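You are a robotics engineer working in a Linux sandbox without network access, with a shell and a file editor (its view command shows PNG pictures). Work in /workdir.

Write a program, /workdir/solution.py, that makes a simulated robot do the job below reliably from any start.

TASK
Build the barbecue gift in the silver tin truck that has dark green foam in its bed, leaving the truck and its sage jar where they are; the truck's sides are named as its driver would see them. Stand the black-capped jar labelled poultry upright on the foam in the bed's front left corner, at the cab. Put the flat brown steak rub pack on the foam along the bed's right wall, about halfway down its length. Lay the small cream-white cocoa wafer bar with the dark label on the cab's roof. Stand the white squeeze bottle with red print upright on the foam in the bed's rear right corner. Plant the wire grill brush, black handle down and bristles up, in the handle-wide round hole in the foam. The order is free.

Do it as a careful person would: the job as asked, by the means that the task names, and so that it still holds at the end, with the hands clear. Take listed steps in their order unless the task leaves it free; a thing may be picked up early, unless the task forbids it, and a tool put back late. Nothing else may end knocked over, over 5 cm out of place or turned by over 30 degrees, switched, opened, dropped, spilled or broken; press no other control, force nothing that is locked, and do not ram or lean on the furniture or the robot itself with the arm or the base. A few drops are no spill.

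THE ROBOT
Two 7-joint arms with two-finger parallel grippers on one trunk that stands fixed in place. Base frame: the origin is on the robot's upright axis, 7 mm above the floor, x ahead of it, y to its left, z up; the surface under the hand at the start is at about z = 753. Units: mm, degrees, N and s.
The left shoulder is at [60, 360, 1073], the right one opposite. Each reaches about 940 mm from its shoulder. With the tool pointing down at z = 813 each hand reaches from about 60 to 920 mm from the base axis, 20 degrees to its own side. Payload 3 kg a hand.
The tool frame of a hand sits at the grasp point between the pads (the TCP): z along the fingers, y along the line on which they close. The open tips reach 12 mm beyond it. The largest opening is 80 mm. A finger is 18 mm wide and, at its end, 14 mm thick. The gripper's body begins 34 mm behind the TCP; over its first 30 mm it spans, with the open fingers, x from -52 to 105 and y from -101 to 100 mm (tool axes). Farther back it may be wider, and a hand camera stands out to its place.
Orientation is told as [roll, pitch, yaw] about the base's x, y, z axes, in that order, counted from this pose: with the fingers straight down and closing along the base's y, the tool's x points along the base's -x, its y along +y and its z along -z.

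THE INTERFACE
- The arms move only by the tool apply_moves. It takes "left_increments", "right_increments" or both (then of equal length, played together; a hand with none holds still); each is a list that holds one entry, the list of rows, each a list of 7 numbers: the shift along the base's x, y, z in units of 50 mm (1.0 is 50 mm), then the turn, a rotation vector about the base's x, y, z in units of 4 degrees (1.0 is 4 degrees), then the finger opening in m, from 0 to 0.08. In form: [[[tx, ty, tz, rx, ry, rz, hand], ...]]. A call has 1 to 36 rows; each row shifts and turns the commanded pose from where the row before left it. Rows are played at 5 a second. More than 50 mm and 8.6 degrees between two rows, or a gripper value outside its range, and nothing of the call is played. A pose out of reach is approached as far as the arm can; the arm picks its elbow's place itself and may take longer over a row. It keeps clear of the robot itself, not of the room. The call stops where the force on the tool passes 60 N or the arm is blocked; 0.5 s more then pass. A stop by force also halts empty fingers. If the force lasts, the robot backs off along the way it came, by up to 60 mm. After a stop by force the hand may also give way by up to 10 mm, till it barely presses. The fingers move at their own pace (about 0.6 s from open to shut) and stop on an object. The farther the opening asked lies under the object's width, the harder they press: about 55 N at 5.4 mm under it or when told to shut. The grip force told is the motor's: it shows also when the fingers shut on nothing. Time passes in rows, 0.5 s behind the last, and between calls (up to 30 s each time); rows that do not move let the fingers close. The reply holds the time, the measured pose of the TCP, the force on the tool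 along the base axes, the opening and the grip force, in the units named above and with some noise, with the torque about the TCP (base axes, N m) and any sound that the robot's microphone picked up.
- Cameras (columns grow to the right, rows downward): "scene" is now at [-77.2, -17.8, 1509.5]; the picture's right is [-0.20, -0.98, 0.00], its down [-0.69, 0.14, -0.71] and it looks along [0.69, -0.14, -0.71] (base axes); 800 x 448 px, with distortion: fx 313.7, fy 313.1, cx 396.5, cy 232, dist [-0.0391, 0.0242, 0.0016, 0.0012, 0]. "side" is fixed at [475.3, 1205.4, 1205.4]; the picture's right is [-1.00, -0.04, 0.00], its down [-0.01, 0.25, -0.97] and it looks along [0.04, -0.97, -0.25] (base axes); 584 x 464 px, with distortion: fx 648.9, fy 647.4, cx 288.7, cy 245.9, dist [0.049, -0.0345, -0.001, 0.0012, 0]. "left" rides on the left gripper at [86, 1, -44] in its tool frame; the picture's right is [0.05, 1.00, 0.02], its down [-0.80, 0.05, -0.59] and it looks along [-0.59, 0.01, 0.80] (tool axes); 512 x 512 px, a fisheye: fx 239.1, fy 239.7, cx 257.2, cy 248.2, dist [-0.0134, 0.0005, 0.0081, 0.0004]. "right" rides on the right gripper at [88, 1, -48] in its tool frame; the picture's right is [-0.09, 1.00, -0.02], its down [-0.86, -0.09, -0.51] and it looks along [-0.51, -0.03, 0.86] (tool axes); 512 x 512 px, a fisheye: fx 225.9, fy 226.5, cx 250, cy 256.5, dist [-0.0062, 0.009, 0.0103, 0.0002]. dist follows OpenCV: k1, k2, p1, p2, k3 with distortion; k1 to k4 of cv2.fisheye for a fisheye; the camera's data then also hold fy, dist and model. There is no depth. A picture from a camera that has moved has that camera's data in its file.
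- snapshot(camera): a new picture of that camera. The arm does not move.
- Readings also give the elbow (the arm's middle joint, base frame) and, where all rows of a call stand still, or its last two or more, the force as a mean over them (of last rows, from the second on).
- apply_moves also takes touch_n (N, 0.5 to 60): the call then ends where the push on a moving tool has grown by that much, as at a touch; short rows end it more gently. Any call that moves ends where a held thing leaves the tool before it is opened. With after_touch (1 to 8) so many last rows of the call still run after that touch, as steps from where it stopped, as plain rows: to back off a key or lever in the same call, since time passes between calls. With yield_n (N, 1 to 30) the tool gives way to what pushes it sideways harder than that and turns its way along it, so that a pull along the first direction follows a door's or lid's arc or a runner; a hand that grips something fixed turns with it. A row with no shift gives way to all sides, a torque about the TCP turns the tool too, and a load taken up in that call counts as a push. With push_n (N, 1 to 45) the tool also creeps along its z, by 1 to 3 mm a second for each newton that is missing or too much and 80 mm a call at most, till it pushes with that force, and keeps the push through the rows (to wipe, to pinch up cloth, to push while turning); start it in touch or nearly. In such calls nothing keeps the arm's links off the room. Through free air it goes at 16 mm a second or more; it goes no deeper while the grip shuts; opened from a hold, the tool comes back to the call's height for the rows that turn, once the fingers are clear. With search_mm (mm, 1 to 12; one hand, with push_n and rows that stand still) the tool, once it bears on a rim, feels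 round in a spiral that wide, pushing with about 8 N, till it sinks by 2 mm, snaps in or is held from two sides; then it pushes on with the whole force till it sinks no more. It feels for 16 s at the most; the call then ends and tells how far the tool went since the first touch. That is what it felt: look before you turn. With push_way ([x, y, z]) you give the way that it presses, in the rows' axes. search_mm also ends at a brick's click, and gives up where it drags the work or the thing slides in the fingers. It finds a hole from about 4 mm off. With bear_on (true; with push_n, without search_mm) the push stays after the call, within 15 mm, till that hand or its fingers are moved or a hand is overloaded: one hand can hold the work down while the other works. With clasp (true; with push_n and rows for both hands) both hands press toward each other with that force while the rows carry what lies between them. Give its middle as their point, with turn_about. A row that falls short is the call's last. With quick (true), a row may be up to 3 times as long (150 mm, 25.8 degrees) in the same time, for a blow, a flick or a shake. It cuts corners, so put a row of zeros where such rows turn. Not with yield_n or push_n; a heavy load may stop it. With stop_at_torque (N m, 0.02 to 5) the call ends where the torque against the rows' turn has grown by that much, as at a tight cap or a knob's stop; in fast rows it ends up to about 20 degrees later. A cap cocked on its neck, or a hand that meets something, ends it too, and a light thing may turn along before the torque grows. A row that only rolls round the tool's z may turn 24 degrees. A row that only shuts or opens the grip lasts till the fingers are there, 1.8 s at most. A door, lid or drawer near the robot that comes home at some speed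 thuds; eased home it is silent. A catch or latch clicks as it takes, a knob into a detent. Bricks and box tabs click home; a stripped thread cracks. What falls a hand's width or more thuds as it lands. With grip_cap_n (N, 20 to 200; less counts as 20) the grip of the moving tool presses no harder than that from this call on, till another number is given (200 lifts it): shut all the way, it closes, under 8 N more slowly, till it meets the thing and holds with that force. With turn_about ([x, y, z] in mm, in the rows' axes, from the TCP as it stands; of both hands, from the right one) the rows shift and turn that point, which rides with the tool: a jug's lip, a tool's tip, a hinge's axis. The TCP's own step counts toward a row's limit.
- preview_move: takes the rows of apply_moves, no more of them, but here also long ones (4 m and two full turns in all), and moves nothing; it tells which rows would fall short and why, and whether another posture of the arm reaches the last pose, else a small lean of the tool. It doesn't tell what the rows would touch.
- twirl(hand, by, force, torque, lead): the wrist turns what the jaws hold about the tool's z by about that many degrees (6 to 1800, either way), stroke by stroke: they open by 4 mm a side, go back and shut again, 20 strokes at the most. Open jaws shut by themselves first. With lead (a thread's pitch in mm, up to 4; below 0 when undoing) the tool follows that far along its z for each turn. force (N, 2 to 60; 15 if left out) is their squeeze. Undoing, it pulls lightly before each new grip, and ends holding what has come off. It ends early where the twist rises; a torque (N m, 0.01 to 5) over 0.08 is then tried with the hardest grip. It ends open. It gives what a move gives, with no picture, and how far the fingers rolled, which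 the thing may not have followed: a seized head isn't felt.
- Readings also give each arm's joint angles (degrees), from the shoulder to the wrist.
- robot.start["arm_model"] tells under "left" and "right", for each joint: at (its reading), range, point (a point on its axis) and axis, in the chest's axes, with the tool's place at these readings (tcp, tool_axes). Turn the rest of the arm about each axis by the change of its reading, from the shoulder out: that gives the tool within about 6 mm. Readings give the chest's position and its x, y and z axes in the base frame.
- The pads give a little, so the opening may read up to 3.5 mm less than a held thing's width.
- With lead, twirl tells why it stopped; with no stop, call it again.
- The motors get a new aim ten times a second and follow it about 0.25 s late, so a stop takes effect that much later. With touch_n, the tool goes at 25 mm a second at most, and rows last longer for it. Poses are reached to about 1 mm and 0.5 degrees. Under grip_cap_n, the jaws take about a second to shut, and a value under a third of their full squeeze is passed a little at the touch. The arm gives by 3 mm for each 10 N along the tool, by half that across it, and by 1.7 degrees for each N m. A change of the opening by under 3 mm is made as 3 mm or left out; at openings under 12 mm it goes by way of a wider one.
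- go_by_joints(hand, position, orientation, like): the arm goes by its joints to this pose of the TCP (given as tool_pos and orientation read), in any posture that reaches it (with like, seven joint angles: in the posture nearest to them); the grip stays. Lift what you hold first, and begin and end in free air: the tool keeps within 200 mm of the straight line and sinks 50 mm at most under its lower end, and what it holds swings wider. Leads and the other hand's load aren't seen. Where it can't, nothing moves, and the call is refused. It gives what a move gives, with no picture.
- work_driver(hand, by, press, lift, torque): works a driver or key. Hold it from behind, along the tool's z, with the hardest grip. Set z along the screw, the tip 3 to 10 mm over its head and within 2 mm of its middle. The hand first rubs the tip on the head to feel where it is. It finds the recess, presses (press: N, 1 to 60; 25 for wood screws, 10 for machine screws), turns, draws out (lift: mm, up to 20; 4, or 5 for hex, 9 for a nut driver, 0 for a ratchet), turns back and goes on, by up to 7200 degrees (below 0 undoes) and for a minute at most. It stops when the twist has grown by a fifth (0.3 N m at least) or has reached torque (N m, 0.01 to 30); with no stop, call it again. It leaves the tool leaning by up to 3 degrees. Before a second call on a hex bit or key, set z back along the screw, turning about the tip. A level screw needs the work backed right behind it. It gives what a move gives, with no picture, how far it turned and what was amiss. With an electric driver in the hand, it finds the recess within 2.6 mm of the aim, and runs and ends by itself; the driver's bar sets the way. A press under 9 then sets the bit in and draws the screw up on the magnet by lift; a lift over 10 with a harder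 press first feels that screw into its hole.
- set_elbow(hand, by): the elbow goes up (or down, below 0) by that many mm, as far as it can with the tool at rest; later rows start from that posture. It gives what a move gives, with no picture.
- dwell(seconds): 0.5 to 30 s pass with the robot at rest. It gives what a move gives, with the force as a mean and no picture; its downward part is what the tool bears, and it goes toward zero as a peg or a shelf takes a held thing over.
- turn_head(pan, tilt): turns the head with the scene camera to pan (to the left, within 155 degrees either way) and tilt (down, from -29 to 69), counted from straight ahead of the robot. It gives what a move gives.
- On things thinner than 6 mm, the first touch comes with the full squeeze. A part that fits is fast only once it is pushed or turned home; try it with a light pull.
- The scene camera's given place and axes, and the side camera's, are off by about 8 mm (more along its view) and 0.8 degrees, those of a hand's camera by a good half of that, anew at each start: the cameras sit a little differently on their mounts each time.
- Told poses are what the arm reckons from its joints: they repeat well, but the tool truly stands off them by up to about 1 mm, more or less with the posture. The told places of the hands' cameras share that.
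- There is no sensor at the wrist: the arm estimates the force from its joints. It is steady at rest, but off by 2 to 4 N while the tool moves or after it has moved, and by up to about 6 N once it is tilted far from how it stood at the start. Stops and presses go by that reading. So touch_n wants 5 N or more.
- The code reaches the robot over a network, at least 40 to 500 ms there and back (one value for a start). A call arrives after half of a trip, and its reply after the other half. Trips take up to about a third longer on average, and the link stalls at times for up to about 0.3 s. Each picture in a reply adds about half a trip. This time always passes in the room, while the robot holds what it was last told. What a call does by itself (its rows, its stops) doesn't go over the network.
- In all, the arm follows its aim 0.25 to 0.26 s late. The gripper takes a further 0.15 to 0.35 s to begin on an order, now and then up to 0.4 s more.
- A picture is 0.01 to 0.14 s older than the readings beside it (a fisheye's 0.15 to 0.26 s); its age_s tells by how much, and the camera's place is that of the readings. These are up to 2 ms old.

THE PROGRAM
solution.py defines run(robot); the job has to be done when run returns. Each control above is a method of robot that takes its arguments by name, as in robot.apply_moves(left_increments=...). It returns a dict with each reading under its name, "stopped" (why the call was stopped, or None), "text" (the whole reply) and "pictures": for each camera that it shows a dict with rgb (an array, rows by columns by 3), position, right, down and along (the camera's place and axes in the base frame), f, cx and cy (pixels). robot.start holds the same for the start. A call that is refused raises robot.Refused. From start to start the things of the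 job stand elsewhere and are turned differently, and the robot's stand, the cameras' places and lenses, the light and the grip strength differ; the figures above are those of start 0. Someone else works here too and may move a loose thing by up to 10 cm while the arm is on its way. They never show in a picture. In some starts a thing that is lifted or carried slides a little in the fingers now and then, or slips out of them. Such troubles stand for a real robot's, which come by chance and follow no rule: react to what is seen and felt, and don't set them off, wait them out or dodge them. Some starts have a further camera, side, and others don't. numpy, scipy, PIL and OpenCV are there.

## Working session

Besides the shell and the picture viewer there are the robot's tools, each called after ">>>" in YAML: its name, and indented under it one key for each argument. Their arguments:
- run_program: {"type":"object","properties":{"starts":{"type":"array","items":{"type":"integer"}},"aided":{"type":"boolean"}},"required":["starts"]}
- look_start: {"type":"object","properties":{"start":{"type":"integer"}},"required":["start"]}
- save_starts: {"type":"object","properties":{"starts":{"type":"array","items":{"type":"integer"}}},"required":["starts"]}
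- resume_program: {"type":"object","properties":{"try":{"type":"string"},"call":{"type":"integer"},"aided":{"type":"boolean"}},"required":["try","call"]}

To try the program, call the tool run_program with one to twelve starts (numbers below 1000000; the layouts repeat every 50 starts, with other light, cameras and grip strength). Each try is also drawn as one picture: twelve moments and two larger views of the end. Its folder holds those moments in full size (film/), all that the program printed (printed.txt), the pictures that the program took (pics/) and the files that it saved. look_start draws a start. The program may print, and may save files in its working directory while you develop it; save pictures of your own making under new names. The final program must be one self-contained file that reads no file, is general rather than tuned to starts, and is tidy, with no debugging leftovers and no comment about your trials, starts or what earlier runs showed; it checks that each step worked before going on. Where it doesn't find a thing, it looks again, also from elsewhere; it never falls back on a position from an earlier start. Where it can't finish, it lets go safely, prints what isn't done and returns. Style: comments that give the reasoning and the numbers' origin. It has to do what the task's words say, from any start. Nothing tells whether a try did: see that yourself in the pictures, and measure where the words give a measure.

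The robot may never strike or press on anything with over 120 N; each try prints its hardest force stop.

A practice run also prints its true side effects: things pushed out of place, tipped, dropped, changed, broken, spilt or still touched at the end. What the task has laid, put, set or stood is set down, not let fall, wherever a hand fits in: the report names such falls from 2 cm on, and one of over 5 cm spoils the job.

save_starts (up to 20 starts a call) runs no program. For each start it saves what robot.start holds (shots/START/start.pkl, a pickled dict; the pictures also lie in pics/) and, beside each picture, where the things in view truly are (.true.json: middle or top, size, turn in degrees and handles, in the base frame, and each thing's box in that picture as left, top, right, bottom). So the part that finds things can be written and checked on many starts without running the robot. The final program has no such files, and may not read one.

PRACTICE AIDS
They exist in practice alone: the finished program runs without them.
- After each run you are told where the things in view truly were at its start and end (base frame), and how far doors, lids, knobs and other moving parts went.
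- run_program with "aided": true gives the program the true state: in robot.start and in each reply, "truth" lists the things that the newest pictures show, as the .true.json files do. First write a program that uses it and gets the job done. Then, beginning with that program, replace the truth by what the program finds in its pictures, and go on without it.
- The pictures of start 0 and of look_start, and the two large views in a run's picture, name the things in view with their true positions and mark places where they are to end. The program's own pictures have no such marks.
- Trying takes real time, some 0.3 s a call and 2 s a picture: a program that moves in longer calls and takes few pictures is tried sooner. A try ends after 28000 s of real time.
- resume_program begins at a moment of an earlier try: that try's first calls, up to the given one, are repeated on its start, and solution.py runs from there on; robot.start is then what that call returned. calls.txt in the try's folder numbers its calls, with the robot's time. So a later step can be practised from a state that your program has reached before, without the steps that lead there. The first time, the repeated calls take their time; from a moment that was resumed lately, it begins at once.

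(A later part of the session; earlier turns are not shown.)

```bash
cd /workdir && cat src/d_arm.py src/e_plan.py
```

```text
from c_sight import *
# ----------------------------------------------------------------------------------------------
# Kinematics
# ----------------------------------------------------------------------------------------------

class Chain:
    """One arm's joints, from robot.start["arm_model"]. Works on many postures at once."""

    def __init__(self, start, side):
        model = start["arm_model"][side]
        chest = pose(np.array(start["chest axes"]).T, start["chest position"])
        self.home = np.array(model["at"])
        self.low, self.high = np.array(model["range"]).T
        self.points = apply(chest, model["point"])
        self.axes = unit(np.array(model["axis"]) @ chest[:3, :3].T)
        self.tool = chest @ pose(np.array(model["tool_axes"]).T, model["tcp"])
        self.shoulder = self.points[1]
        self.sign = np.sign(self.axes[0, 2])        # the two arms count as mirror images

    def forward(self, postures):
        """The tool's pose, and a point and the direction of each joint's axis."""
        count = len(postures)
        frame = np.tile(np.eye(4), (count, 1, 1))
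        points, axes = np.empty((count, 7, 3)), np.empty((count, 7, 3))
        for k, (point, axis) in enumerate(zip(self.points, self.axes)):
            points[:, k] = frame[:, :3, :3] @ point + frame[:, :3, 3]
            axes[:, k] = frame[:, :3, :3] @ axis
            angle = np.radians(postures[:, k] - self.home[k])[:, None, None]
            cross = np.cross(np.eye(3), axis)
            step = np.tile(np.eye(4), (count, 1, 1))
            step[:, :3, :3] += np.sin(angle) * cross + (1 - np.cos(angle)) * (cross @ cross)
            step[:, :3, 3] = point - step[:, :3, :3] @ point
            frame = frame @ step
        return frame @ self.tool, points, axes

    def solve(self, goals, seeds, rounds=60, margin=4.0):
        """Damped least squares from each seed. Gives the postures and which of them arrived."""
        postures = np.array(seeds, float)
        for _ in range(rounds):
            tool, points, axes = self.forward(postures)
            # 200 mm, the hand's length, weighs as much as one radian.
            shift = (goals[..., :3, 3] - tool[:, :3, 3]) / 200
            twist = Rotation.from_matrix(goals[..., :3, :3] @ tool[:, :3, :3].transpose(0, 2, 1))
            error = np.hstack([shift, twist.as_rotvec()])
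            size = np.linalg.norm(error, axis=1)
            if size.max() < 1e-3:
                break
            error *= np.minimum(1, 0.5 / (size + 1e-9))[:, None]
            effect = np.concatenate([np.cross(axes, tool[:, None, :3, 3] - points) / 200, axes], 2)
            for _ in range(2):      # the second pass leaves out the joints that are at a limit
                normal = effect.transpose(0, 2, 1) @ effect + 0.003 * np.eye(6)
                step = np.degrees((effect @ np.linalg.solve(normal, error[..., None]))[..., 0])
                free = (postures + step > self.low + margin) & (postures + step < self.high - margin)
                effect = effect * free[..., None]
            postures = np.clip(postures + step, self.low + margin, self.high - margin)
        return postures, size < 4e-3

    def seeds(self, goal):
        """Postures to search from: the elbow up or to either side, the wrist every way round."""
        bearing = self.sign * heading(goal[:3, 3] - self.shoulder)
        seeds = np.array([[bearing + swing, 35, -swing, 115, wrist, 25, -45]
                          for swing in (-45, 0, 45) for wrist in (-130, -65, 0, 65, 130)], float)
        rest = self.forward(seeds)[0][:, :3, :3].transpose(0, 2, 1) @ goal[:3, :3]
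        roll = np.degrees(np.arctan2(rest[:, 1, 0] - rest[:, 0, 1], rest[:, 0, 0] + rest[:, 1, 1]))
        seeds[:, 6] = np.clip(-45 + self.sign * roll, self.low[6] + 5, self.high[6] - 5)
        return seeds

    def strain(self, postures):
        """A cost that grows near a joint's limit, with a straight arm and with a sunken elbow."""
        slack = np.minimum(postures - self.low, self.high - postures)
        slack[:, 3] = np.minimum(slack[:, 3] + 10, postures[:, 3] - 30)     # straight at 27 degrees
        hinge = self.forward(postures)[2][:, 3]
        return (np.maximum(0, 1 - slack / 30) ** 2).sum(1) * 8 + 1.5 * hinge[:, 2] ** 2

    def balls(self, postures):
        """Spheres round the upper arm, the forearm and the wrist, whose motor stands out sideways."""
        _, points, axes = self.forward(postures)
        shoulder, elbow, wrist = points[:, 1], points[:, 3], points[:, 5]
        centres = [shoulder + k * (elbow - shoulder) for k in (0.6, 1.0)]
        centres += [elbow + k * (wrist - elbow) for k in (0.25, 0.5, 0.75, 1.0)]
        centres += [wrist - 70 * axes[:, 5], wrist - 70 * axes[:, 5] + 0.25 * (elbow - wrist)]
        return np.stack(centres, 1), np.array([90, 110, 90, 80, 70, 60, 62, 55])


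def hand_balls(opening):
    """Points and spheres on the hand, in the tool's frame.

    The fingers and the body's span are as specified; the body's taper, the box on its back and
    the camera on its stalk are measured in a picture of the hand.
    """
    gap = opening / 2
    balls = [(x, side * (gap + out), z, 0) for side in (-1, 1) for x in (-9, 9)
             for out, z in ((0, 12), (14, 12), (14, -8), (26, -24))]
    outline = [(0, -34)] + [(side * x, z) for side in (-1, 1)
                            for x, z in ((17, -35), (20, -47), (22, -63), (24, -85), (25, -108))]
    balls += [(x, y, z, 0) for x, z in outline for y in np.linspace(-101, 101, 15)]
    balls += [(0, y, z, 0) for y in (-101, 101) for z in (-55, -80, -105)]
    balls += [(x, y, z, 0) for x in (-52, -35) for y in (-18, 0, 18) for z in (-45, -64, -83)]
    balls += [(92, 0, -66, 25), (65, 0, -82, 10), (42, 0, -92, 10), (0, 60, -130, 35), (0, -75, -122, 25)]
    balls += [(0, 0, z, 50) for z in (-140, -175, -210, -245)]
    balls = np.array(balls, float)
    return balls[:, :3], balls[:, 3]


def carried(tools, points):
    """Points of the tool's frame at each of several tool poses."""
    return points @ tools[:, :3, :3].transpose(0, 2, 1) + tools[:, None, :3, 3]


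# ----------------------------------------------------------------------------------------------
# Driving an arm
# ----------------------------------------------------------------------------------------------

def rows_between(start, goal, pace):
    """A straight move as rows of a shift and a rotation vector: `pace` mm and 5 degrees at most."""
    shift = goal[:3, 3] - start[:3, 3]
    twist = Rotation.from_matrix(goal[:3, :3] @ start[:3, :3].T).as_rotvec(degrees=True)
    count = int(max(np.linalg.norm(shift) / pace, np.linalg.norm(twist) / 5)) + 1
    return [np.r_[shift, twist] / count] * count


class Arm:
    def __init__(self, robot, side, readings):
        self.robot, self.side, self.readings = robot, side, readings
        self.chain = Chain(robot.start, side)
        self.mount = Mount()
        self.asked_opening = 80.0
        self.held = None        # the thing in the fingers ...
        self.hold = None        # ... its pose in the tool's frame ...
        self.hold_view = None   # ... and the picture in which that was measured, if it was

    def reading(self, name):
        return np.array(self.readings[f"{self.side}_{name}"], float)

    @property
    def tool(self):
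        return pose(turn("xyz", self.reading("orientation")) @ TOOL_DOWN, self.reading("tool_pos"))

    @property
    def posture(self):
        return self.reading("joint angles")

    @property
    def opening(self):
        return float(self.reading("opening"))

    def after_taking(self, thing, take):
        """A stand-in for planning: the arm as it will be once it has lifted the thing."""
        arm = copy.copy(self)
        arm.readings = {f"{self.side}_joint angles": take.posture, f"{self.side}_opening": thing.width}
        arm.held, arm.hold = thing, inverse(take.tool) @ take.where
        return arm

    def grips(self, thing):
        """The pads give by up to 3.5 mm, and a hollow thing by as much again."""
        return -8 < self.opening - thing.width < 4 and self.reading("grasp_force") > 8

    def call(self, control, **arguments):
        reply = getattr(self.robot, control)(**arguments)
        self.readings.update(reply)
        if self.held and not self.grips(self.held):
            raise Setback(f"the {self.held.name} slipped out of the fingers")
        return reply["stopped"]

    def play(self, rows, **options):
        """Plays rows in mm and degrees; tells why they were stopped, if they were."""
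        rows = [[*map(float, row / np.array([50, 50, 50, 4, 4, 4])), self.asked_opening / 1000] for row in rows]
        for k in range(0, len(rows), 36):
            stopped = self.call("apply_moves", **{self.side + "_increments": [rows[k:k + 36]]}, **options)
            if stopped:
                return stopped
        return None

    def feel(self, goal, force=10, pace=5):
        """A slow straight move that ends at a touch; tells whether there was one."""
        pace = max(pace, apart(self.tool, goal)[0] / 35)    # one call, since each counts the force from its start
        return bool(self.play(rows_between(self.tool, goal, pace), touch_n=force)) or apart(self.tool, goal)[0] > 4

    def slide(self, goal, pace=12):
        """A straight move through free air."""
        stopped = self.play(rows_between(self.tool, goal, pace))
        if stopped:
            raise Setback(stopped)

    def settle(self, goal):
        """A move ends about 1 mm off its aim; further ones take that out."""
        for _ in range(4):
            self.slide(goal, 4)
            if np.linalg.norm((self.tool - goal)[:2, 3]) < 0.35:
                return

    def swing(self, posture):
        """A move by the joints; where the robot refuses it, rows trace the same way of the tool."""
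        tools = self.chain.forward(np.linspace(self.posture, posture, 9))[0]
        angles = Rotation.from_matrix(tools[-1, :3, :3] @ TOOL_DOWN).as_euler("xyz", degrees=True)
        try:
            stopped = self.call("go_by_joints", hand=self.side, position=tools[-1, :3, 3].tolist(),
                                orientation=angles.tolist(), like=posture.tolist())
        except self.robot.Refused:
            stopped = self.play([row for a, b in zip(tools, tools[1:]) for row in rows_between(a, b, 25)])
        if stopped:
            raise Setback(stopped)

    def fingers(self, opening, **options):
        self.held, self.hold_view, self.asked_opening = None, None, float(opening)
        self.play(np.zeros((3, 6)), **options)

    def view(self, reply):
        return View(reply["pictures"][self.side], self.tool, self.opening, self.mount)

    def look(self):
        self.call("dwell", seconds=0.5)     # a fisheye's picture is up to 0.26 s older than its pose
        return self.view(self.robot.snapshot(camera=self.side))

    def hold_has_changed(self, by):
        """Whether the held brush's foot has moved by more than so many mm since its hold was measured."""
        return self.hold_view is not None and foot_shift(self.hold, self.hold_view, self.look()) > by
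from d_arm import *
# ----------------------------------------------------------------------------------------------
# Planning
# ----------------------------------------------------------------------------------------------

TALLEST = 220       # the bottle
HANDY = (480, 60)   # a place on the table where both arms work with ease
# The most that each joint turns in one move: little enough for go_by_joints to stay on a straight line.
STRIDE = np.array([45, 35, 45, 45, 60, 50, 100])


def lamp_gap(points):
    """The distance to the corner of the room behind the right shoulder, where a ring lamp stands.

    The ring leans towards the table. The arms stay before a plane of that slant, and away from the
    pole, with some 150 mm to spare for how the robot stands.
    """
    ring = (points - [-190, -390, 1405]) @ [0.44, 0.58, -0.68]
    return np.minimum(ring, Box((-900, 130), (-1500, -720), (0, 2500)).distance(points))


class Station:
    """A tool pose at which a thing is taken or let go, with the ways in and out."""

    def __init__(self, where, tool, clear, above):
        self.where = where      # the thing's pose, spun to suit the grip
        self.tool = tool
        self.clear = clear      # where the empty hand comes from or goes to
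        self.above = above      # where the loaded hand comes from or goes to
        self.cost = 0.0
        self.posture = None     # at `above`


Move = collections.namedtuple("Move", "cost arm thing take give")


class Planner:
    """Knows what stands where, and finds grips, postures and paths that keep clear of it."""

    def __init__(self, arms, things, table):
        self.arms, self.things, self.table = arms, things, table
        self.clutter = None

    def known(self, *but):
        return [thing for thing in self.things if thing.pose is not None and thing not in but]

    def in_truck(self, where):
        return self.things[0].distance(where[:3, 3]) < 10

    def gaps(self, points, without=None):
        """The distance from points to the nearest thing other than `without`."""
        if self.clutter is None:        # nothing is known yet
            return points[..., 2] - self.table - TALLEST
        return np.min([obstacle.distance(points) for obstacle in [self.clutter, *self.known(without)]], 0)

    def hand_gap(self, tools, opening, without=None, tips_down=False):
        points, radii = hand_balls(opening)
        points = carried(tools, points)
        over_table = points[..., 2] - self.table
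        over_table[:, :16] += 9.5 * tips_down       # the fingers may feel their way down to the table
        return (np.minimum(self.gaps(points, without), over_table) - radii).min(1)

    def arm_gap(self, arm, postures):
        """How far the arm's links keep from the things, the room and the rest of the robot."""
        centres, radii = arm.chain.balls(postures)
        gaps = self.gaps(centres, arm.held), centres[..., 2] - self.table, lamp_gap(centres)
        gap = (np.min(gaps, 0) - radii).min(1)
        # The hand as three spheres, against the other arm and both arms' columns.
        hand, hand_radii = np.array([[30, 0, -60], [0, 0, -120], [0, 0, -220]]), [95, 100, 70]
        centres = np.hstack([centres[:, 4:], carried(arm.chain.forward(postures)[0], hand)])
        radii = np.r_[radii[4:], hand_radii]
        for other in self.arms:
            column = Cylinder(60, (0, other.chain.shoulder[2] + 40), other.chain.shoulder[:2])
            gap = np.minimum(gap, (column.distance(centres) - radii).min(1))
            if other.side != arm.side:
                theirs, sizes = other.chain.balls(other.posture[None])
                theirs, sizes = np.vstack([theirs[0], apply(other.tool, hand)]), np.r_[sizes, hand_radii]
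                between = np.linalg.norm(centres[:, :, None] - theirs, axis=-1) - sizes
                gap = np.minimum(gap, (between.min(2) - radii).min(1))
        return gap

    def load_gap(self, arm, tools):
        """How far the hand and what it holds keep from the table and the other things."""
        gap = self.hand_gap(tools, arm.opening, arm.held)
        if arm.held:
            points = carried(tools, apply(arm.hold, arm.held.skin()))
            gap = np.minimum(gap, np.minimum(self.gaps(points, arm.held), points[..., 2] - self.table).min(1))
        return gap

    def whole_gap(self, arm, postures):
        # The links' spheres have 20 mm of room in them already.
        return np.minimum(self.arm_gap(arm, postures) + 20, self.load_gap(arm, arm.chain.forward(postures)[0]))

    def postures_at(self, arm, tool, like=None):
        """The clear postures for a tool pose, the easiest to get to first; or only the one near `like`."""
        seeds = np.vstack([arm.posture, arm.chain.seeds(tool)]) if like is None else [like]
        postures, arrived = arm.chain.solve(tool, seeds)
        postures = postures[arrived & (self.whole_gap(arm, postures) > 0) & (self.arm_gap(arm, postures) > 5)]
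        return postures[np.argsort(arm.chain.strain(postures) + np.abs(postures - arm.posture).sum(1) / 150)]

    def paths(self, arm, start, target):
        """Ways between two postures: the joints' straight line, then raised and bent ones.

        A load goes round what is in its way rather than over it, so that it would not fall far.
        """
        shares = np.linspace(0, 1, max(5, int((np.abs(target - start) / STRIDE).max()) + 3))
        line = straight = start + shares[:, None] * (target - start)
        tools = arm.chain.forward(line)[0]
        lowest = carried(tools, apply(arm.hold, arm.held.skin()) if arm.held else np.zeros((1, 3)))[..., 2].min(1)
        if not arm.held or lowest.max() < lowest[[0, -1]].max() + 25:
            yield [start, target]
        first, last = tools[[0, -1], :3, 3]
        overhang, aside = tools[:, 2, 3] - lowest, unit(np.cross(last - first, UP))
        bends = [(0, 0.5), *itertools.product((-60, 60, -120, 120, -190, 190, -270, 270), (0.25, 0.5, 0.75))]
        shapes = itertools.product((0, 25, 50, 85, 130, 190, 260, 330), bends)
        bend_cost = 0.2 if arm.held else 3
        for rise, (bend, peak) in sorted(shapes, key=lambda shape: shape[0] + bend_cost * abs(shape[1][0])):
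            tools[:, :3, 3] = first + np.outer(shares, last - first)
            tools[:, :3, 3] += np.outer(np.interp(shares, [0, peak, 1], [0, bend, 0]), aside)
            level = min(lowest[[0, -1]].min() + rise, self.table + TALLEST + 180 - overhang.max())
            tools[:, 2, 3] = overhang + np.maximum(np.interp(shares, [0, 1], lowest[[0, -1]]), level)
            if self.load_gap(arm, tools[1:-1]).min() > 10:
                line = arm.chain.solve(tools, straight, 30)[0]
                yield [start, *line, target]

    def detours(self, arm, start, target, knots_along):
        """Ways found at random: from each end, clear steps are added on till two of them can be joined."""
        random, trees = np.random.default_rng(0), ([[start]], [[target]])
        for k in range(600):
            grown, other = trees[k % 2], trees[1 - k % 2]
            way = grown[random.integers(len(grown))]
            new = np.clip(way[-1] + 0.3 * STRIDE * random.normal(size=7), arm.chain.low + 8, arm.chain.high - 8)
            if knots_along([way[-1], new]):
                grown.append(way + [new])
                whole = grown[-1] + min(other, key=lambda rest: np.abs(rest[-1] - new).sum())[::-1]
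                yield whole[::-1] if k % 2 else whole

    def path(self, arm, target, is_tight):
        """Postures that lead clear of everything to the target, or None."""
        def knots_along(corners):
            knots = corners[:1]
            for corner in corners[1:]:
                strides = (np.abs(corner - knots[-1]) / STRIDE).max()
                if strides > 0.005:
                    knots += list(np.linspace(knots[-1], corner, int(strides) + 2)[1:])
            fine = np.vstack([np.linspace(a, b, 16) for a, b in zip(knots, knots[1:])] + corners[-1:])
            # Near an end that has less room than is wanted, most of what that end has will do.
            from_ends = np.linalg.norm(arm.chain.forward(fine)[0][:, None, :3, 3] - end_places, axis=2)
            need = np.minimum(room, (np.minimum(end_gaps, 0.75 * end_gaps) - 1 + 0.1 * from_ends).min(1))
            is_clear = all((self.whole_gap(arm, fine[::step]) >= need[::step]).all() for step in (6, 1))
            return knots[1:] if is_clear else None

        ends, room = np.array([arm.posture, target]), 18 if is_tight else 30
        end_gaps, end_places = self.whole_gap(arm, ends), arm.chain.forward(ends)[0][:, :3, 3]
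        ways = itertools.chain(self.paths(arm, *ends), self.detours(arm, *ends, knots_along) if is_tight else [])
        return next((knots for knots in map(knots_along, ways) if knots is not None), None)

    def route(self, arm, tool, like=None, insist=False):
        """Postures that lead the hand to a pose, or None. If one insists, a tight or winding way will do."""
        postures = self.postures_at(arm, tool, like)[:5]
        paths = (self.path(arm, posture, is_tight) for is_tight in [False] + [True] * insist for posture in postures)
        return next((knots for knots in paths if knots is not None), None)

    def stations(self, arm, thing, where, grip, opening, rise):
        """The ways for this arm to hold the thing at the pose `where` with this grip, the best first."""
        found = []
        for spin in thing.spins():
            tool = where @ spin @ grip
            if tool[2, 2] > 0.1:
                continue
            exits = []
            for way in (-tool[:3, 2], unit(0.5 * where[:3, 2] - tool[:3, 2])):
                steps = [shifted(tool, k * rise * UP) for k in (0.15, 0.3, 0.6, 1)]
                steps += [shifted(tool, k * way) for k in (0, 8, 20, 40, 60)]
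                exits.append((self.hand_gap(np.array(steps), opening, thing, True).min() - len(exits), steps[-1]))
            gap, clear = max(exits, key=merit_of)
            if gap > 0.8:
                found.append((tool, clear, shifted(tool, rise * UP), where @ spin, 3 * max(0, 1 - gap / 18) ** 2))
        if not found:
            return []
        seeds = [arm.chain.seeds(entry[0]) for entry in found]
        owner = np.repeat(np.arange(len(found)), len(seeds[0]))
        postures = np.vstack(seeds)
        cost = np.array([entry[4] for entry in found], float)[owner]
        for k in range(3):
            goals = np.array([entry[k] for entry in found])[owner]
            postures, good = arm.chain.solve(goals, postures, margin=6 if k else 10)
            good &= (self.arm_gap(arm, postures) > 12) & (postures[:, 3] > 34)
            cost += arm.chain.strain(postures) / 3
            owner, postures, cost = owner[good], postures[good], cost[good]
            if not len(owner):
                return []
        stations = []
        for k in np.argsort(cost)[:60]:
            stations.append(Station(found[owner[k]][3], *found[owner[k]][:3]))
            stations[-1].cost, stations[-1].posture = cost[k], postures[k]
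        return stations

    def gives(self, arm, thing, goal, grip):
        """Into the truck, a thing comes with its foot 20 mm over the cab's roof."""
        rise = max(30, self.table + ROOF + 20 - goal[2, 3]) if self.in_truck(goal) else 45
        return self.stations(arm, thing, goal, grip, thing.width + thing.play, rise)

    def transfers(self, arms, thing, goals):
        """For each goal, the best move of each arm that can bring the thing there, the cheaper one first."""
        takes = {}
        for goal in goals:
            moves = []
            for arm in arms:
                best = Move(np.inf, arm, thing, None, None)
                for rank, grip in enumerate(thing.grips_for(goal)):
                    key = arm, grip.tobytes()
                    if best.cost < 0.4 * rank + 1:
                        break
                    if key not in takes:
                        takes[key] = self.stations(arm, thing, thing.pose, grip, thing.gape, 45)
                    for take, give in itertools.product(takes[key], takes[key] and self.gives(arm, thing, goal, grip)):
                        cost = 0.4 * rank + take.cost + 1.5 * give.cost + np.abs(take.posture - give.posture).sum() / 300
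                        best = min(best, Move(cost, arm, thing, take, give), key=merit_of)
                moves += [best] if best.take else []
            yield from sorted(moves, key=merit_of)

    def shoves(self, thing):
        """Where the shut fingers could begin and end a push that gets a lying thing into the open; the best first."""
        skin, ways = apply(thing.pose, thing.skin()), circle(1, 0, 24)
        for way in ways[np.argsort(-self.gaps(thing.place + 60 * ways, thing))]:
            room = [self.gaps(skin + k * way, thing).min() for k in (0, 15, 35, 60)]
            if min(room) < min(room[0] - 1, 20):
                continue
            behind = next(point for point in (thing.place - k * way for k in itertools.count(0, 2))
                          if thing.distance(point) > 22)       # the shut tips are 17 mm from middle to corner
            for tilt, aside in itertools.product((0, 25, 50), range(0, 360, 30)):
                start = pose(leaning(heading(way) + aside, tilt), (*behind[:2], self.table + 18))
                down, along = (np.array([shifted(start, k * step) for k in range(0, 71, 10)]) for step in (UP, way))
                if self.hand_gap(down, 0, None, True).min() > 3 and self.hand_gap(along, 0, thing, True).min() > 3:
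                    yield start, along[-1]

    def free_spots(self, thing, near, count, pitch):
        """Places on the bare table, away from the other things, the nearest first."""
        spots = self.clutter.ground[self.clutter.elbow_room > 40]
        spots = spots[np.min([other.distance(spots + 20 * UP) for other in self.known(thing)], 0) > 60]
        for _ in range(count):
            if len(spots):
                spot = spots[np.linalg.norm(spots - near, axis=1).argmin()]
                yield spot
                spots = spots[np.linalg.norm(spots - spot, axis=1) > pitch]

    def stages(self, thing):
        """Poses in which the thing can be left on the table for a while."""
        for rest in thing.rests:
            rest = shifted(rest, apply(rest, thing.middle) * [-1, -1, 0])
            for spot in self.free_spots(thing, (*HANDY, self.table), 16, 70):
                for yaw in (180, 90, -90, 0) if thing.has_heading(rest) else [0]:
                    stage = pose(turn("z", heading(spot - self.arms[0].chain.shoulder) + yaw), spot) @ rest
                    points = apply(stage, thing.skin())
                    if self.gaps(points, thing).min() > 25 and np.median(self.clutter.room_at(points)) > 30:
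                        yield stage
```

```bash
cd /workdir && cat src/f_job.py
```

```text
from e_plan import *
# ----------------------------------------------------------------------------------------------
# The job
# ----------------------------------------------------------------------------------------------

TABLE = 760         # about the height that the task gives; the truck's fit tells it exactly
OVERHEAD = 280      # the hands' height over the table while they look for things

EASY = 14           # a move that costs less keeps every joint well inside its range

# Hand poses (x, y, heading, tilt) from which the cameras see all the table in reach, each part of
# it from several sides.
ROUND_OF_LOOKS = {
    "right": [(500, -130, 110, 10), (680, -330, -20, 0), (510, -480, -90, 10)],
    "left": [(700, 200, 170, 5), (660, -20, 90, 25), (420, 60, 20, 30), (400, 290, 80, 30), (500, 480, 10, 25)]}
SIDESTEPS = [(0, 0, 0, 0), (-100, 0, 0, 0), (0, 120, 30, 0), (0, -120, -30, 0), (-100, 100, -40, 10)]
OUT_OF_THE_WAY = {"right": (480, -740, -100, 10), "left": ROUND_OF_LOOKS["left"][-1]}

# Where to try the brush, whose rounded end finds the hole from some 1.5 mm off.
PECKS = np.vstack([np.zeros(3), circle(2.3, 0, 6), circle(4.4, 0, 11)])
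TRIES = 7           # for each thing


class Job:
    def __init__(self, robot):
        self.robot = robot
        readings = dict(robot.start)
        self.left, self.right = self.arms = [Arm(robot, side, readings) for side in ("left", "right")]
        self.truck, self.jar, self.is_jar_chosen = Truck(), Jar(), False
        # The low things first: the tall ones would be in the hand's way.
        self.gifts = [Bar(), Pack(), self.jar, Bottle(), Brush()]
        self.planner = Planner(self.arms, [self.truck, *self.gifts], TABLE)
        self.views = [arm.view(robot.start) for arm in self.arms]
        self.sidesteps = itertools.cycle(SIDESTEPS)

    # --- Getting about -------------------------------------------------------------------------

    def go(self, arm, tool, like=None, insist=False):
        """Brings the hand to a pose through free air; tells whether there was a way."""
        knots = self.planner.route(arm, tool, like, insist)
        for knot in knots or []:
            arm.swing(knot)
        return knots is not None

    def must_go(self, arm, tool, like=None):
        if not self.go(arm, tool, like, insist=True):
            raise Setback("no clear way for the arm")

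    def overhead(self, x, y, towards, tilt):
        return pose(leaning(towards, tilt), (x, y, self.planner.table + OVERHEAD))

    def park(self, arm):
        tool = self.overhead(*OUT_OF_THE_WAY[arm.side])
        if apart(arm.tool, tool)[0] > 25:
            self.must_go(arm, tool)

    def make_way(self, arm):
        self.park(self.right if arm is self.left else self.left)

    def nearest_arm(self, place):
        """The left one does what it can reach with ease, since it is the nearer to the truck."""
        return self.left if np.linalg.norm((place - self.left.chain.shoulder)[:2]) < 760 or place[1] > -100 \
            else self.right

    # --- Looking -------------------------------------------------------------------------------

    def look_at(self, arm, place, headings, count, height, short):
        """Pictures of a place from the first `count` headings that the arm can get to."""
        views = []
        for towards in headings:
            # With this tilt the camera is 40 mm ahead of the fingers and looks straight down.
            tool = pose(leaning(towards, 38), (*place[:2], self.planner.table + height))
            if len(views) < count and self.go(arm, shifted(tool, turn("z", towards) @ [-short, 0, 0])):
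                views.append(arm.look())
        return views

    def look_round(self):
        """Pictures of the whole table, each time from somewhat different places."""
        views, sidestep = [], next(self.sidesteps)
        for arm in (self.right, self.left):
            self.make_way(arm)
            views += [arm.look() for spot in ROUND_OF_LOOKS[arm.side]
                      if any(self.go(arm, self.overhead(*np.add(spot, step))) for step in (sidestep, 0))]
        return views

    def look_into_truck(self, count):
        self.make_way(self.left)
        headings = heading(self.truck.pose[:3, 0]) + np.array([-130, -70, -20, -100, -160, -45])
        is_low = self.planner.clutter is not None and not any(g.placed for g in self.gifts[3:])
        return self.look_at(self.left, self.truck.place, headings, count, 200 if is_low else OVERHEAD - 15, 110)

    def sightings(self, thing, survey, rests, count=4):
        found = survey.sightings(thing, self.planner.known(thing), rests, count)
        if self.planner.clutter:        # whose stripes and print may mimic a thing
            found = [(merit * (1 - 0.25 * self.planner.clutter.share_under(apply(where, thing.skin()))), where)
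                     for merit, where in found]
        return sorted((entry for entry in found if entry[0] > thing.least_merit), key=merit_of, reverse=True)

    def survey(self):
        """Calibrates the cameras and finds the truck, the table's height and all that is on it."""
        planner = self.planner
        self.views += self.look_round()
        calibrate(self.views)
        found = self.sightings(self.truck, Survey(self.views, planner.table), self.truck.rests)
        if not found:
            raise Setback("no truck in sight")
        self.truck.pose = found[0][1]
        self.views += self.look_into_truck(3)
        calibrate(self.views)
        self.truck.pose = fit(self.truck, self.truck.pose, self.views, (5, 5, 5, 0, 0, 3))[0]
        planner.table = self.truck.pose[2, 3]
        survey = Survey(self.views, planner.table)
        jars = []
        for thing in self.gifts[::-1]:      # the tall things first: they hide the others
            found = self.sightings(thing, survey, thing.rests[:1], count=7)
            if isinstance(thing, Jar):
                jars = [Jar(where) for _, where in found]
                planner.things += jars
            elif found:
                thing.pose = found[0][1]
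            else:
                thing.astray = True
        planner.clutter = Clutter(survey, planner.known())

    def choose_jar(self):
        """Reads the labels of the black-capped jars, the nearest first, till one says Poultry."""
        jars = [jar for jar in self.planner.known() if isinstance(jar, Jar)]
        candidates = []
        for jar in sorted(jars, key=lambda jar: np.linalg.norm(jar.place - self.left.chain.shoulder)):
            reading = self.read_label(jar)
            if reading > 0.03:
                break
            if reading > -0.08:
                candidates.append(jar)
        else:
            if len(jars) < len(LABELS):     # one of them has been overlooked
                overlooked = Jar()
                self.search(overlooked)
                self.planner.things.append(overlooked)
                return self.choose_jar()
            if len(candidates) != 1:
                raise Setback("no jar reads Poultry")
            jar = candidates[0]             # its label can't be seen, but the others' say something else
        self.planner.things.remove(jar)
        self.jar.pose, self.is_jar_chosen = jar.pose, True

    def read_label(self, jar):
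        arm = self.nearest_arm(jar.place)
        self.make_way(arm)
        views, reading = [], 0.0
        while len(views) < 3:
            bearing = label_bearing(jar, self.views + views)
            # With the fingers down before the jar, the camera looks at its label from between them.
            tools = (pose(leaning(bearing + aside, 0), jar.pose[:3, 3] + turn("z", bearing + aside) @ [out, 0, up])
                     for out, up in ((50, 95), (35, 125), (40, 175)) for aside in (0, 20, -20))
            if not any(self.planner.hand_gap(tool[None], arm.opening)[0] > 12 and self.go(arm, tool) for tool in tools):
                break
            views.append(arm.look())
            self.follow(jar, views[-1:])
            reading = reads_poultry(jar, views[-1])
            seen_from = (views[-1].eye - jar.place) * [1, 1, 0]
            if angle_between(seen_from, turn("z", label_bearing(jar, self.views + views))[:, 0]) < 25:
                break
        return reading

    def follow(self, thing, views):
        """Refines a thing's pose by near pictures, and makes sure by the last that no one has moved it."""
        screens = self.planner.known(thing)
        merit, where = judge(thing, thing.pose, views, screens)
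        for offset in np.vstack([circle(9, 0, 8), circle(20, 0, 14)]):
            rival = judge(thing, shifted(thing.pose, offset), views, screens)
            if rival[0] > merit + 0.06:
                merit, where = rival
        is_there = judge(thing, where, views[-1:], screens)[0] > 0.8 * thing.least_merit
        if is_there and np.linalg.norm(apply(where, thing.middle) - thing.place) < 8:
            thing.pose = where
        else:
            thing.doubt()

    def search(self, thing):
        """Looks for a thing round its last place, then all over the table."""
        found = [] if thing.pose is None else self.search_near(thing, thing.place)
        if not found:
            far = self.sightings(thing, Survey(self.look_round(), self.planner.table), thing.rests, count=7)
            found = next(filter(None, (self.search_near(thing, apply(where, thing.middle)) for _, where in far[:3])), [])
        if not found:
            if thing is not self.truck:
                thing.pose, thing.astray = None, False
            raise Setback(f"the {thing.name} is nowhere to be seen")
        unmoved = thing.pose is not None and np.linalg.norm(apply(found[0][1], thing.middle) - thing.place) < 5
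        thing.false_alarms = thing.false_alarms + 1 if unmoved else 0
        self.relocate(thing, found[0][1])

    def relocate(self, thing, where):
        for gift in self.gifts:
            if gift.placed and thing is self.truck:
                gift.pose = where @ inverse(thing.pose) @ gift.pose
        thing.pose, thing.astray, thing.placed = where, False, False

    def search_near(self, thing, place):
        """Sightings round a place. One hand's camera may be dazzled where the other's is not."""
        for arm in sorted(self.arms, key=lambda arm: arm is not self.nearest_arm(place)):
            self.make_way(arm)
            headings = heading(place - arm.chain.shoulder) + np.array([-80, 0, 80, -40, 40, 130, -130])
            views = self.look_at(arm, place, headings, 3, OVERHEAD - 15, 150)
            found = views and self.sightings(thing, Survey(views, self.planner.table, place, 260), thing.rests)
            if found:       # of two that look nearly alike, the nearer is the likelier
                return sorted(found, key=lambda entry: np.linalg.norm(apply(entry[1], thing.middle) - place) / 2000
                              - entry[0])
        return []

    def truck_in(self, views):
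        """The truck's pose by pictures that show enough of it: 100 pixels of its lines."""
        truck, screens = self.truck, self.planner.known(self.truck)
        if sum(edges_near(view, truck, truck.pose, 2, screens, False)[4].sum() for view in views) < 100:
            return truck.pose
        where, edged = fit(truck, truck.pose, views, (8, 8, 0, 0, 0, 3), screens, reaches=(9, 7, 5, 3, 2, 2))
        if edged < 0.62:        # chance puts an edge under half of them
            truck.doubt()
            return truck.pose
        return where

    def inspect(self):
        """Takes the truck's pose anew, since it rolls at a light touch, and checks what has been put in it."""
        views = self.look_into_truck(2)
        self.relocate(self.truck, self.truck_in(views))
        for thing in self.gifts:
            if thing.placed and not thing.confirmed:
                screens = self.planner.known(thing)
                # Half of a thing's outline stands out from the truck; where it is missing, a third seems to.
                thing.confirmed = fit(thing, thing.pose, views, (4, 4, 0, 2, 2, 5), screens, on_table=False)[1] > 0.44
                fallen_out = not thing.confirmed and self.search_near(thing, thing.place)
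                if fallen_out and self.truck.distance(apply(fallen_out[0][1], thing.middle)) > 5:
                    self.relocate(thing, fallen_out[0][1])
        self.truck.touched = False

    # --- Handling ------------------------------------------------------------------------------

    def plan(self, thing):
        """The next move: into the truck if one grip does it, else one on the table that makes it possible."""
        planner, goal = self.planner, self.truck.pose @ thing.goal
        self.make_way(self.left)
        # What has fallen over may come up askew, so it is stood on the table first, where it rights itself.
        direct = None if thing.has_fallen else next(self.moves([self.left], thing, [goal]), None)
        if direct and direct.cost < EASY:
            return direct
        self.park(self.left)
        limit = min(direct.cost - 3 if direct else np.inf, 2 * EASY)
        for move in self.moves(self.arms, thing, planner.stages(thing), limit):
            if self.cost_after(move, goal) < limit:
                return move
        if direct:
            return direct
        for other in sorted(set(planner.known(thing)) & set(self.gifts), key=lambda g: g.distance(thing.place)):
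            if not other.placed and other.distance(thing.place) < 160:      # it may be in the hand's way
                stages = (stage for stage in planner.stages(other)
                          if np.linalg.norm(apply(stage, other.skin()) - thing.place, axis=1).min() > 170)
                for move in self.moves(self.arms, other, stages, limit):
                    return move
        if not (thing.place[2] < planner.table + 30 and self.shove(thing)):
            planner.clutter.flatten_round(thing)
        raise Setback("no grip reaches it")

    def shove(self, thing):
        """Pushes a lying thing away from what keeps the hand off it; tells whether there was a way to."""
        for (start, end), arm in itertools.product(self.planner.shoves(thing), self.arms):
            if all(len(self.planner.postures_at(arm, tool)) for tool in (shifted(start, 70 * UP), shifted(end, 70 * UP))) \
                    and self.go(arm, shifted(start, 70 * UP)):
                thing.astray = thing.handled = True
                arm.fingers(0)
                if arm.feel(start):
                    arm.slide(shifted(arm.tool, 3 * UP))
                arm.feel(at_height(end, arm.tool[2, 3]))
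                arm.slide(shifted(arm.tool, (start - end)[:3, 3] / 10 + 70 * UP))
                arm.fingers(80)
                return True
        return False

    def cost_after(self, move, goal):
        """The cost of the move that would follow this one: on to the goal, or up from lying."""
        thing = move.thing
        now, thing.pose = thing.pose, move.give.where
        goals = itertools.islice(self.planner.stages(thing), 4) if thing.has_fallen else [goal]
        cost = next((onward.cost for onward in self.planner.transfers([self.left], thing, goals)), np.inf)
        thing.pose = now
        return cost

    def moves(self, arms, thing, goals, limit=np.inf):
        """The moves that cost less than the limit, and for which the arm has a way there and on."""
        planner = self.planner
        for move in planner.transfers(arms, thing, goals):
            if move.cost < limit and planner.route(move.arm, move.take.clear, move.take.posture) is not None \
                    and planner.path(move.arm.after_taking(thing, move.take), move.give.posture, True) is not None:
                yield move

    def pick_up(self, arm, thing, take):
        arm.fingers(thing.gape)
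        planned, views = thing.pose, []
        back = thing.step_back * unit(take.tool[:3, 2] * [-1, -1, 0])
        if any(self.go(arm, shifted(take.clear, way + 100 * UP), take.posture) for way in (back, back + 90 * UP, 0)):
            views.append(arm.look())
            self.follow(thing, views)
        self.must_go(arm, take.clear, take.posture)
        self.follow(thing, views + [arm.look()])
        change = thing.pose @ inverse(planned)
        tool = change @ take.tool
        arm.slide(change @ take.clear)
        thing.astray = thing.handled = True
        if arm.feel(tool):      # a leaning hand's lower finger meets the table first, and rises as it closes
            arm.fingers(thing.width + 7)
            arm.feel(tool)
        # Beside a fallen jar or bottle the tips may come down on something flat, and still be deep enough.
        if apart(arm.tool, tool)[0] < (10 if thing.is_round and thing.has_fallen else 4):
            arm.fingers(0, grip_cap_n=thing.squeeze)
        if not arm.grips(thing):
            arm.fingers(thing.gape)
            arm.slide(change @ take.clear)
            raise Setback("the fingers missed it")
        hold = inverse(arm.tool) @ change @ take.where
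        hold[1, 3] = 0      # the fingers have pushed it to their middle
        arm.held, arm.hold = thing, hold
        arm.slide(shifted(arm.tool, 45 * UP), pace=10)

    def bring_to_truck(self, arm, give):
        """Carries the thing low over the table to the last bare spot before the truck; tells whether it could."""
        planner = self.planner
        near = give.where[:3, 3] + 100 * unit((arm.tool - give.tool)[:3, 3])
        tools = (shifted(give.tool, spot + 50 * UP - give.where[:3, 3])
                 for spot in planner.free_spots(arm.held, near, 40, 30))
        roomy = (tool for tool in tools if planner.load_gap(arm, tool[None])[0] > 30)
        return any(self.go(arm, tool, give.posture) for tool in itertools.islice(roomy, 6))

    def straighten(self, arm, give):
        """Measures how the brush has turned in the fingers while it was level, and allows for that.

        The other things hang under the fingers, and so can only slide straight down.
        """
        view, taken = self.look_past_load(arm), arm.hold
        merit, hold = fit_in_hand(arm.held, taken, view)
        if merit > 0.5:
            arm.hold = hold
        give = self.give_as_held(arm, [give.where])
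        if not give or apart(arm.hold, taken)[1] > 12:      # then the hand hides its foot
            raise Setback("the brush has turned too far in the fingers")
        arm.hold_view = view
        return give

    def give_as_held(self, arm, goals):
        """Where to let go so that the thing, as it now sits in the fingers, gets to one of the goals; or None."""
        for goal in goals:
            gives = self.planner.gives(arm, arm.held, goal, inverse(arm.hold))
            for give in sorted(gives, key=lambda give: give.cost + np.abs(give.posture - arm.posture).sum() / 100)[:3]:
                if self.planner.route(arm, give.above, give.posture, insist=True) is not None:
                    return give
        return None

    def look_past_load(self, arm):
        """A picture from the loaded hand, by which it makes sure that no one has moved the truck."""
        view = arm.look()
        arm.held.pose = arm.tool @ arm.hold
        if apart(self.truck_in([view]), self.truck.pose)[0] > 4:
            self.truck.doubt()
        return view

    def lower(self, arm, tool, recess, most_slide):
        """Brings the held thing down till it is felt to stand; tells whether it does."""
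        hover, floor = shifted(tool, (recess + SLIDE) * UP), tool[2, 3] - 10
        if arm.hold_has_changed(1.5) or arm.feel(hover) and arm.feel(hover):    # one touch may be the force's drift
            return False
        # 6 N is the least that the arm feels for sure; it takes more to slip over the hole's edge.
        pecks, force = (PECKS, 12) if recess > SLIDE else (PECKS[:1], 6)
        for peck in pecks:
            arm.settle(shifted(hover, peck))
            for _ in range(2):      # an early touch is made sure of
                if arm.tool[2, 3] > tool[2, 3] + 3 and not arm.feel(at_height(arm.tool, floor), force, pace=1.5):
                    return False
            height = arm.tool[2, 3] - tool[2, 3]
            if height < most_slide + recess / 6:
                return True
            hover = shifted(tool, (height + 6) * UP)
            arm.slide(shifted(arm.tool, 6 * UP))
            if arm.hold_has_changed(2.5):
                break
        return False

    def put_down(self, arm, give):
        thing, in_truck = arm.held, self.planner.in_truck(give.where)
        if in_truck and self.bring_to_truck(arm, give) and isinstance(thing, Brush):
            give = self.straighten(arm, give)
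        self.must_go(arm, give.above, give.posture)
        if in_truck:
            self.look_past_load(arm)
            self.truck.touched = True
        recess, most_slide = (thing.recess, thing.most_slide) if in_truck else (0, SLIDE)
        if not self.lower(arm, give.tool, recess, most_slide):
            arm.slide(give.above)
            raise Setback("it didn't come to stand")
        thing.pose, thing.placed, thing.astray = give.where, in_truck, False
        arm.fingers(thing.width + thing.play)
        arm.slide(shifted(arm.tool, (give.clear - give.tool)[:3, 3]), pace=10)

    def carry_out(self, move):
        arm = move.arm
        self.pick_up(arm, move.thing, move.take)
        try:
            self.put_down(arm, move.give)
        except Setback:
            if arm.held and arm.grips(arm.held):        # back it goes, so that the hand is free to look
                arm.hold_view = None
                places = itertools.chain([move.take.where], self.planner.stages(arm.held))
                self.put_down(arm, self.give_as_held(arm, places) or move.take)
            raise

    def advance(self, thing):
        """Makes one move that brings the thing into the truck or nearer to that."""
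        is_first = self.planner.clutter is None
        if is_first:
            self.survey()
        for other in self.planner.things:
            if other.astray:
                self.search(other)
        if not self.is_jar_chosen and (is_first or thing is self.jar):
            self.choose_jar()
        if thing.pose is None:
            self.search(thing)
        self.carry_out(self.plan(thing))

    def let_go(self, arm):
        """Empties a hand after a setback, and draws it back from where the thing has come down."""
        thing, arm.held, table = arm.held, None, self.planner.table
        arm.call("dwell", seconds=1)
        if arm.opening > 2.5:       # the fingers still have some part of it
            arm.feel(at_height(arm.tool, table + 15), force=8, pace=3)
        thing.pose = arm.tool @ arm.hold
        heights = apply(thing.pose, thing.skin())[:, 2] - table
        thing.pose[2, 3] -= heights.min()
        if self.truck.distance(thing.place) < heights.max():        # in falling, it may have hit what is there
            self.truck.touched = True
            for gift in self.gifts:
                gift.confirmed = False
        arm.fingers(thing.gape)
        ways = np.array([shifted(arm.tool, 60 * unit(k * UP - arm.tool[:3, 2])) for k in (0, 0.5)] + [arm.tool])
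        arm.feel(ways[self.planner.hand_gap(ways, arm.opening).argmax()])

    def attempt(self, step, *arguments):
        try:
            step(*arguments)
        except (Setback, self.robot.Refused) as setback:
            print(f"Setback: {setback}")
            for arm in self.arms:
                if arm.held:
                    self.attempt(self.let_go, arm)

    def run(self):
        for thing in self.gifts:
            for _ in range(TRIES):
                if not thing.placed:
                    self.attempt(self.advance, thing)
                for _ in range(3):
                    if self.truck.astray:
                        self.attempt(self.search, self.truck)
                    if self.truck.touched:
                        self.attempt(self.inspect)
        for arm in self.arms:
            self.attempt(self.park, arm)
        for thing in self.gifts:
            if not thing.placed:
                print(f"Not done: the {thing.name} is not in the truck.")
            elif not thing.confirmed:
                print(f"Not certain: the {thing.name} was put in its place, but the pictures don't show it there.")


def run(robot):
    Job(robot).run()
```

```bash
cd /workdir && cat dev.py dev_truth.py smoke.py ed.py
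```

```text
# ---- development harness (never part of the final file)
import pickle,sys,time,traceback
np.set_printoptions(linewidth=220,suppress=True)
SH=[]; G={'truth':{}}
def log(*a):
    with open('log.txt','a') as f: builtins.print('%6.1f'%G['job'].left.readings['t'],*a,file=f)
TN={'cocoa wafer bar':'cocoa candy bar'}
def truth_of(thing):
    for t in G.get('last') or []:
        if t['name']==TN.get(thing.name,thing.name): return t
def inhand(arm):
    t=arm.held and truth_of(arm.held)
    return 'inhand %s tilt %s'%(apply(inverse(arm.tool),t['centre']).round(1),t['tilt']) if t else ''
def err(thing):
    try:
        P=true_poses(list(G['truth'].values()))[thing.name]
        return 'err %s yaw %.1f'%((thing.place-apply(P,thing.middle)).round(1),(heading(thing.pose[:3,1])-heading(P[:3,1])+90)%180-90)
    except Exception as e: return 'at %s'%(None if thing.pose is None else thing.place.round())
def wrap(cls,name):
    def deco(f):
        old=getattr(cls,name); setattr(cls,name,lambda *a,**k:f(old,*a,**k))
    return deco
def note(reply):
    G['last']=reply.get('truth')
    for t in G['last'] or []:
        n=t['name']; o=G['truth'].get(n)
        if o and 'centre' in t and n in('poultry jar','steak rub pack','cocoa candy bar','squeeze bottle','grill brush','tin gift truck','garlic jar','paprika jar'):
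            d=np.subtract(t['centre'],o['centre'])
            if np.abs(d).max()>1.5 and not any(a.held and TN.get(a.held.name,a.held.name)==n for a in G['job'].arms): log('   TRUE MOVE',n,d,'tilt',t['tilt'])
        G['truth'][n]=t
@wrap(Arm,'call')
def _(old,arm,control,**k):
    try: return old(arm,control,**k)
    finally:
        r=arm.readings; note(r)
        if control!='dwell': log('   .',arm.side[0],[f.name for f in traceback.extract_stack() if f.name not in('_','<lambda>','play')][-1],arm.tool[:3,3].round(1),arm.posture.round().astype(int),'F',arm.reading('wrist_force'),'o',arm.opening,arm.reading('grasp_force'),(r['stopped'] or '')[:30],inhand(arm))
@wrap(Arm,'view')
def _(old,arm,reply):
    v=old(arm,reply)
    if 'job' in G: note(reply)
    tag=[f.name for f in traceback.extract_stack() if f.name not in('_','<lambda>','look','look_at','<listcomp>')][-1]+' '+G.get('thing','')
    SH.append(dict(pic=reply['pictures'][arm.side],cam=arm.side,tag=tag,tool=arm.tool,open=arm.opening,truth=reply.get('truth'),hold=arm.hold if arm.held else None,held=arm.held and arm.held.name,error=arm.mount.error,
      poses=[(type(t).__name__,t.pose,t.placed) for t in G['job'].planner.things] if 'job' in G else None))
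    if 'job' in G: log('  look',len(SH)-1,tag)
    return v
@wrap(Survey,'sightings')
def _(old,s,thing,*a,**k):
    keep=thing.least_merit; thing.least_merit=keep*0.6; r=old(s,thing,*a,**k); thing.least_merit=keep
    log('  sightings',thing.name,len(s.views),[(round(float(m),2),apply(w,thing.middle).round().tolist()) for m,w in r]); return [e for e in r if e[0]>keep]
@wrap(Job,'follow')
def _(old,job,thing,view):
    r=old(job,thing,view); log(' follow',thing.name,r,err(thing)); return r
@wrap(Job,'inspect')
def _(old,job):
    old(job); log(' INSPECT',err(job.truck),[int(t.confirmed) for t in job.gifts if t.placed])
_fit=fit
def fit(thing,*a,**k):
    r=_fit(thing,*a,**k)
    if sys._getframe(1).f_code.co_name in('inspect','truck_in'): log('  FIT',thing.name,len(a[1]),'%.2f'%r[1],np.round(apart(r[0],a[0]),1))
    return r
_rp=reads_poultry
def reads_poultry(*a):
    r=_rp(*a); log(' LABEL %.2f'%r,a[0].place.round()); return r
@wrap(Job,'survey')
def _(old,job):
    old(job)
    for t in job.planner.things: log('SURVEY',t.name,err(t))
@wrap(Job,'plan')
def _(old,job,thing):
    t0=time.time(); r=old(job,thing); log('  PLAN',r.arm.side,r.thing.name,'to',r.give.where[:3,3].round(),'%.1f: %.1f %.1f tilt %d az %d'%(r.cost,r.take.cost,r.give.cost,round(angle_between(r.give.tool[:3,2],-UP)),round(heading(r.give.tool[:3,2])-heading(job.truck.pose[:3,0]))),'%.1fs'%(time.time()-t0)); return r
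@wrap(Job,'go')
def _(old,job,arm,tool,*a,**k):
    r=old(job,arm,tool,*a,**k)
    if not r: log('  NOWAY',arm.side,tool[:3,3].round(),len(job.planner.postures_at(arm,tool)),job.planner.hand_gap(tool[None],arm.opening,arm.held).round())
    return r
@wrap(Job,'advance')
def _(old,job,thing):
    G['thing']=thing.name; log('DELIVER',thing.name)
    try: return old(job,thing)
    except Setback as e: log('SETBACK',e); raise
_fih=fit_in_hand
def fit_in_hand(thing,hold,view):
    r=_fih(thing,hold,view); d=inverse(hold)@r[1]; t=truth_of(thing)
    log(' HOLD',thing.name,'e %.2f foot'%r[0],d[:3,3].round(1),'rot',Rotation.from_matrix(d[:3,:3]).as_rotvec(degrees=True).round(1),'tilt %.1f true'%angle_between((view.tool@r[1])[:3,2],UP),t and t['tilt']); return r
def result(job):
    P=true_poses(list(G['truth'].values()))
    if 'truck' in P: print('RES',' '.join('%s %s/%s'%(t.name.split()[-1],(inverse(P['truck'])@P[t.name]-t.goal)[:3,3].round().astype(int).tolist(),G['truth'][TN.get(t.name,t.name)]['tilt']) for t in job.gifts if t.name in P))
def main(job): job.run()
def run(robot):
    G['job']=job=Job(robot); note(robot.start)
    try: main(job); result(job)
    except Exception: log(traceback.format_exc()); print(traceback.format_exc()[-200:])
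    finally: pickle.dump(SH,open('shots.pkl','wb'))
import builtins
def print(*a):
    if str(a[0]).startswith('Setback'): G['n']=G.get('n',0)+1; log('PRINT',*a)
    else: builtins.print(*a,*(['setbacks',G.get('n',0)] if a[0]=='RES' else []))
def true_poses(things):
    T={t['name']:t for t in things}; P={}
    def up(n,h,dy=0):
        t=T[n]; return pose(turn('z',t['yaw']+dy),np.array(t['centre'])-[0,0,h])
    if 'round foam hole' in T:
        loc={"truck bed's front left corner":(38,1.9,43),"truck bed's right side":(7,-66.9,48),'gift truck roof':(87,-26,121),"truck bed's rear right corner":(-77.8,-51.5,45),'round foam hole':(0,0,17)}
        R=turn('z',T['round foam hole']['yaw'])
        P['truck']=pose(R,np.mean([np.array(T[n]['top'])-R@p for n,p in loc.items() if n in T],0))
    if 'steak rub pack' in T: P['steak rub pack']=up('steak rub pack',48,90)
    if 'poultry jar' in T: P['poultry jar']=up('poultry jar',47)
    if 'cocoa candy bar' in T: P['cocoa wafer bar']=up('cocoa candy bar',6.5)
    if 'squeeze bottle' in T: P['squeeze bottle']=up('squeeze bottle',85.5)
    if 'grill brush' in T:
        t=T['grill brush']
        if t['tilt']>45:
            R=turn('z',t['yaw']+90); P['grill brush']=pose(np.array([-UP,-R[:,1],-R[:,0]]).T,np.array(t['centre'])+R@[174.5,26.2,0])
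        else:
            R=turn('z',t['yaw']); P['grill brush']=pose(R,np.array(t['centre'])+R@[-26.2,0,-174.5])
    return P
# runs the built solution.py for a few calls on the kinematic stand-in, to catch slips of the pen
from fake import *
import runpy,os
class Stop(BaseException): pass
class R(Fake):
    def put(s,*a):
        if s.n>8: raise Stop
        return Fake.put(s,*a)
r=R(3); m=runpy.run_path('solution.py'); os.chdir('/tmp')
try: m['run'](r)
except Stop: print('smoke ok')
import re
A,B,C,D,E,F=['src/%s.py'%n for n in 'a_camera b_things c_sight d_arm e_plan f_job'.split()]
def sub(f,a,b):
    s=open(f).read(); assert s.count(a)==1,(f,a,s.count(a)); open(f,'w').write(s.replace(a,b))
def redef(f,name,text):
    """replace a def (any indent) up to the next line of the same or lower indent"""
    s=open(f).read(); ms=list(re.finditer(r'^( *)def %s\('%name,s,flags=re.M)); assert len(ms)==1,(name,len(ms)); m=ms[0]; n=len(m.group(1))
    e=re.compile(r'\n+(?= {0,%d}\S)'%n).search(s,m.end()); end=e.start() if e else len(s)-1
    open(f,'w').write(s[:m.start()]+text.strip('\n')+s[end:] if text else s[:m.start()]+s[e.end():])
```

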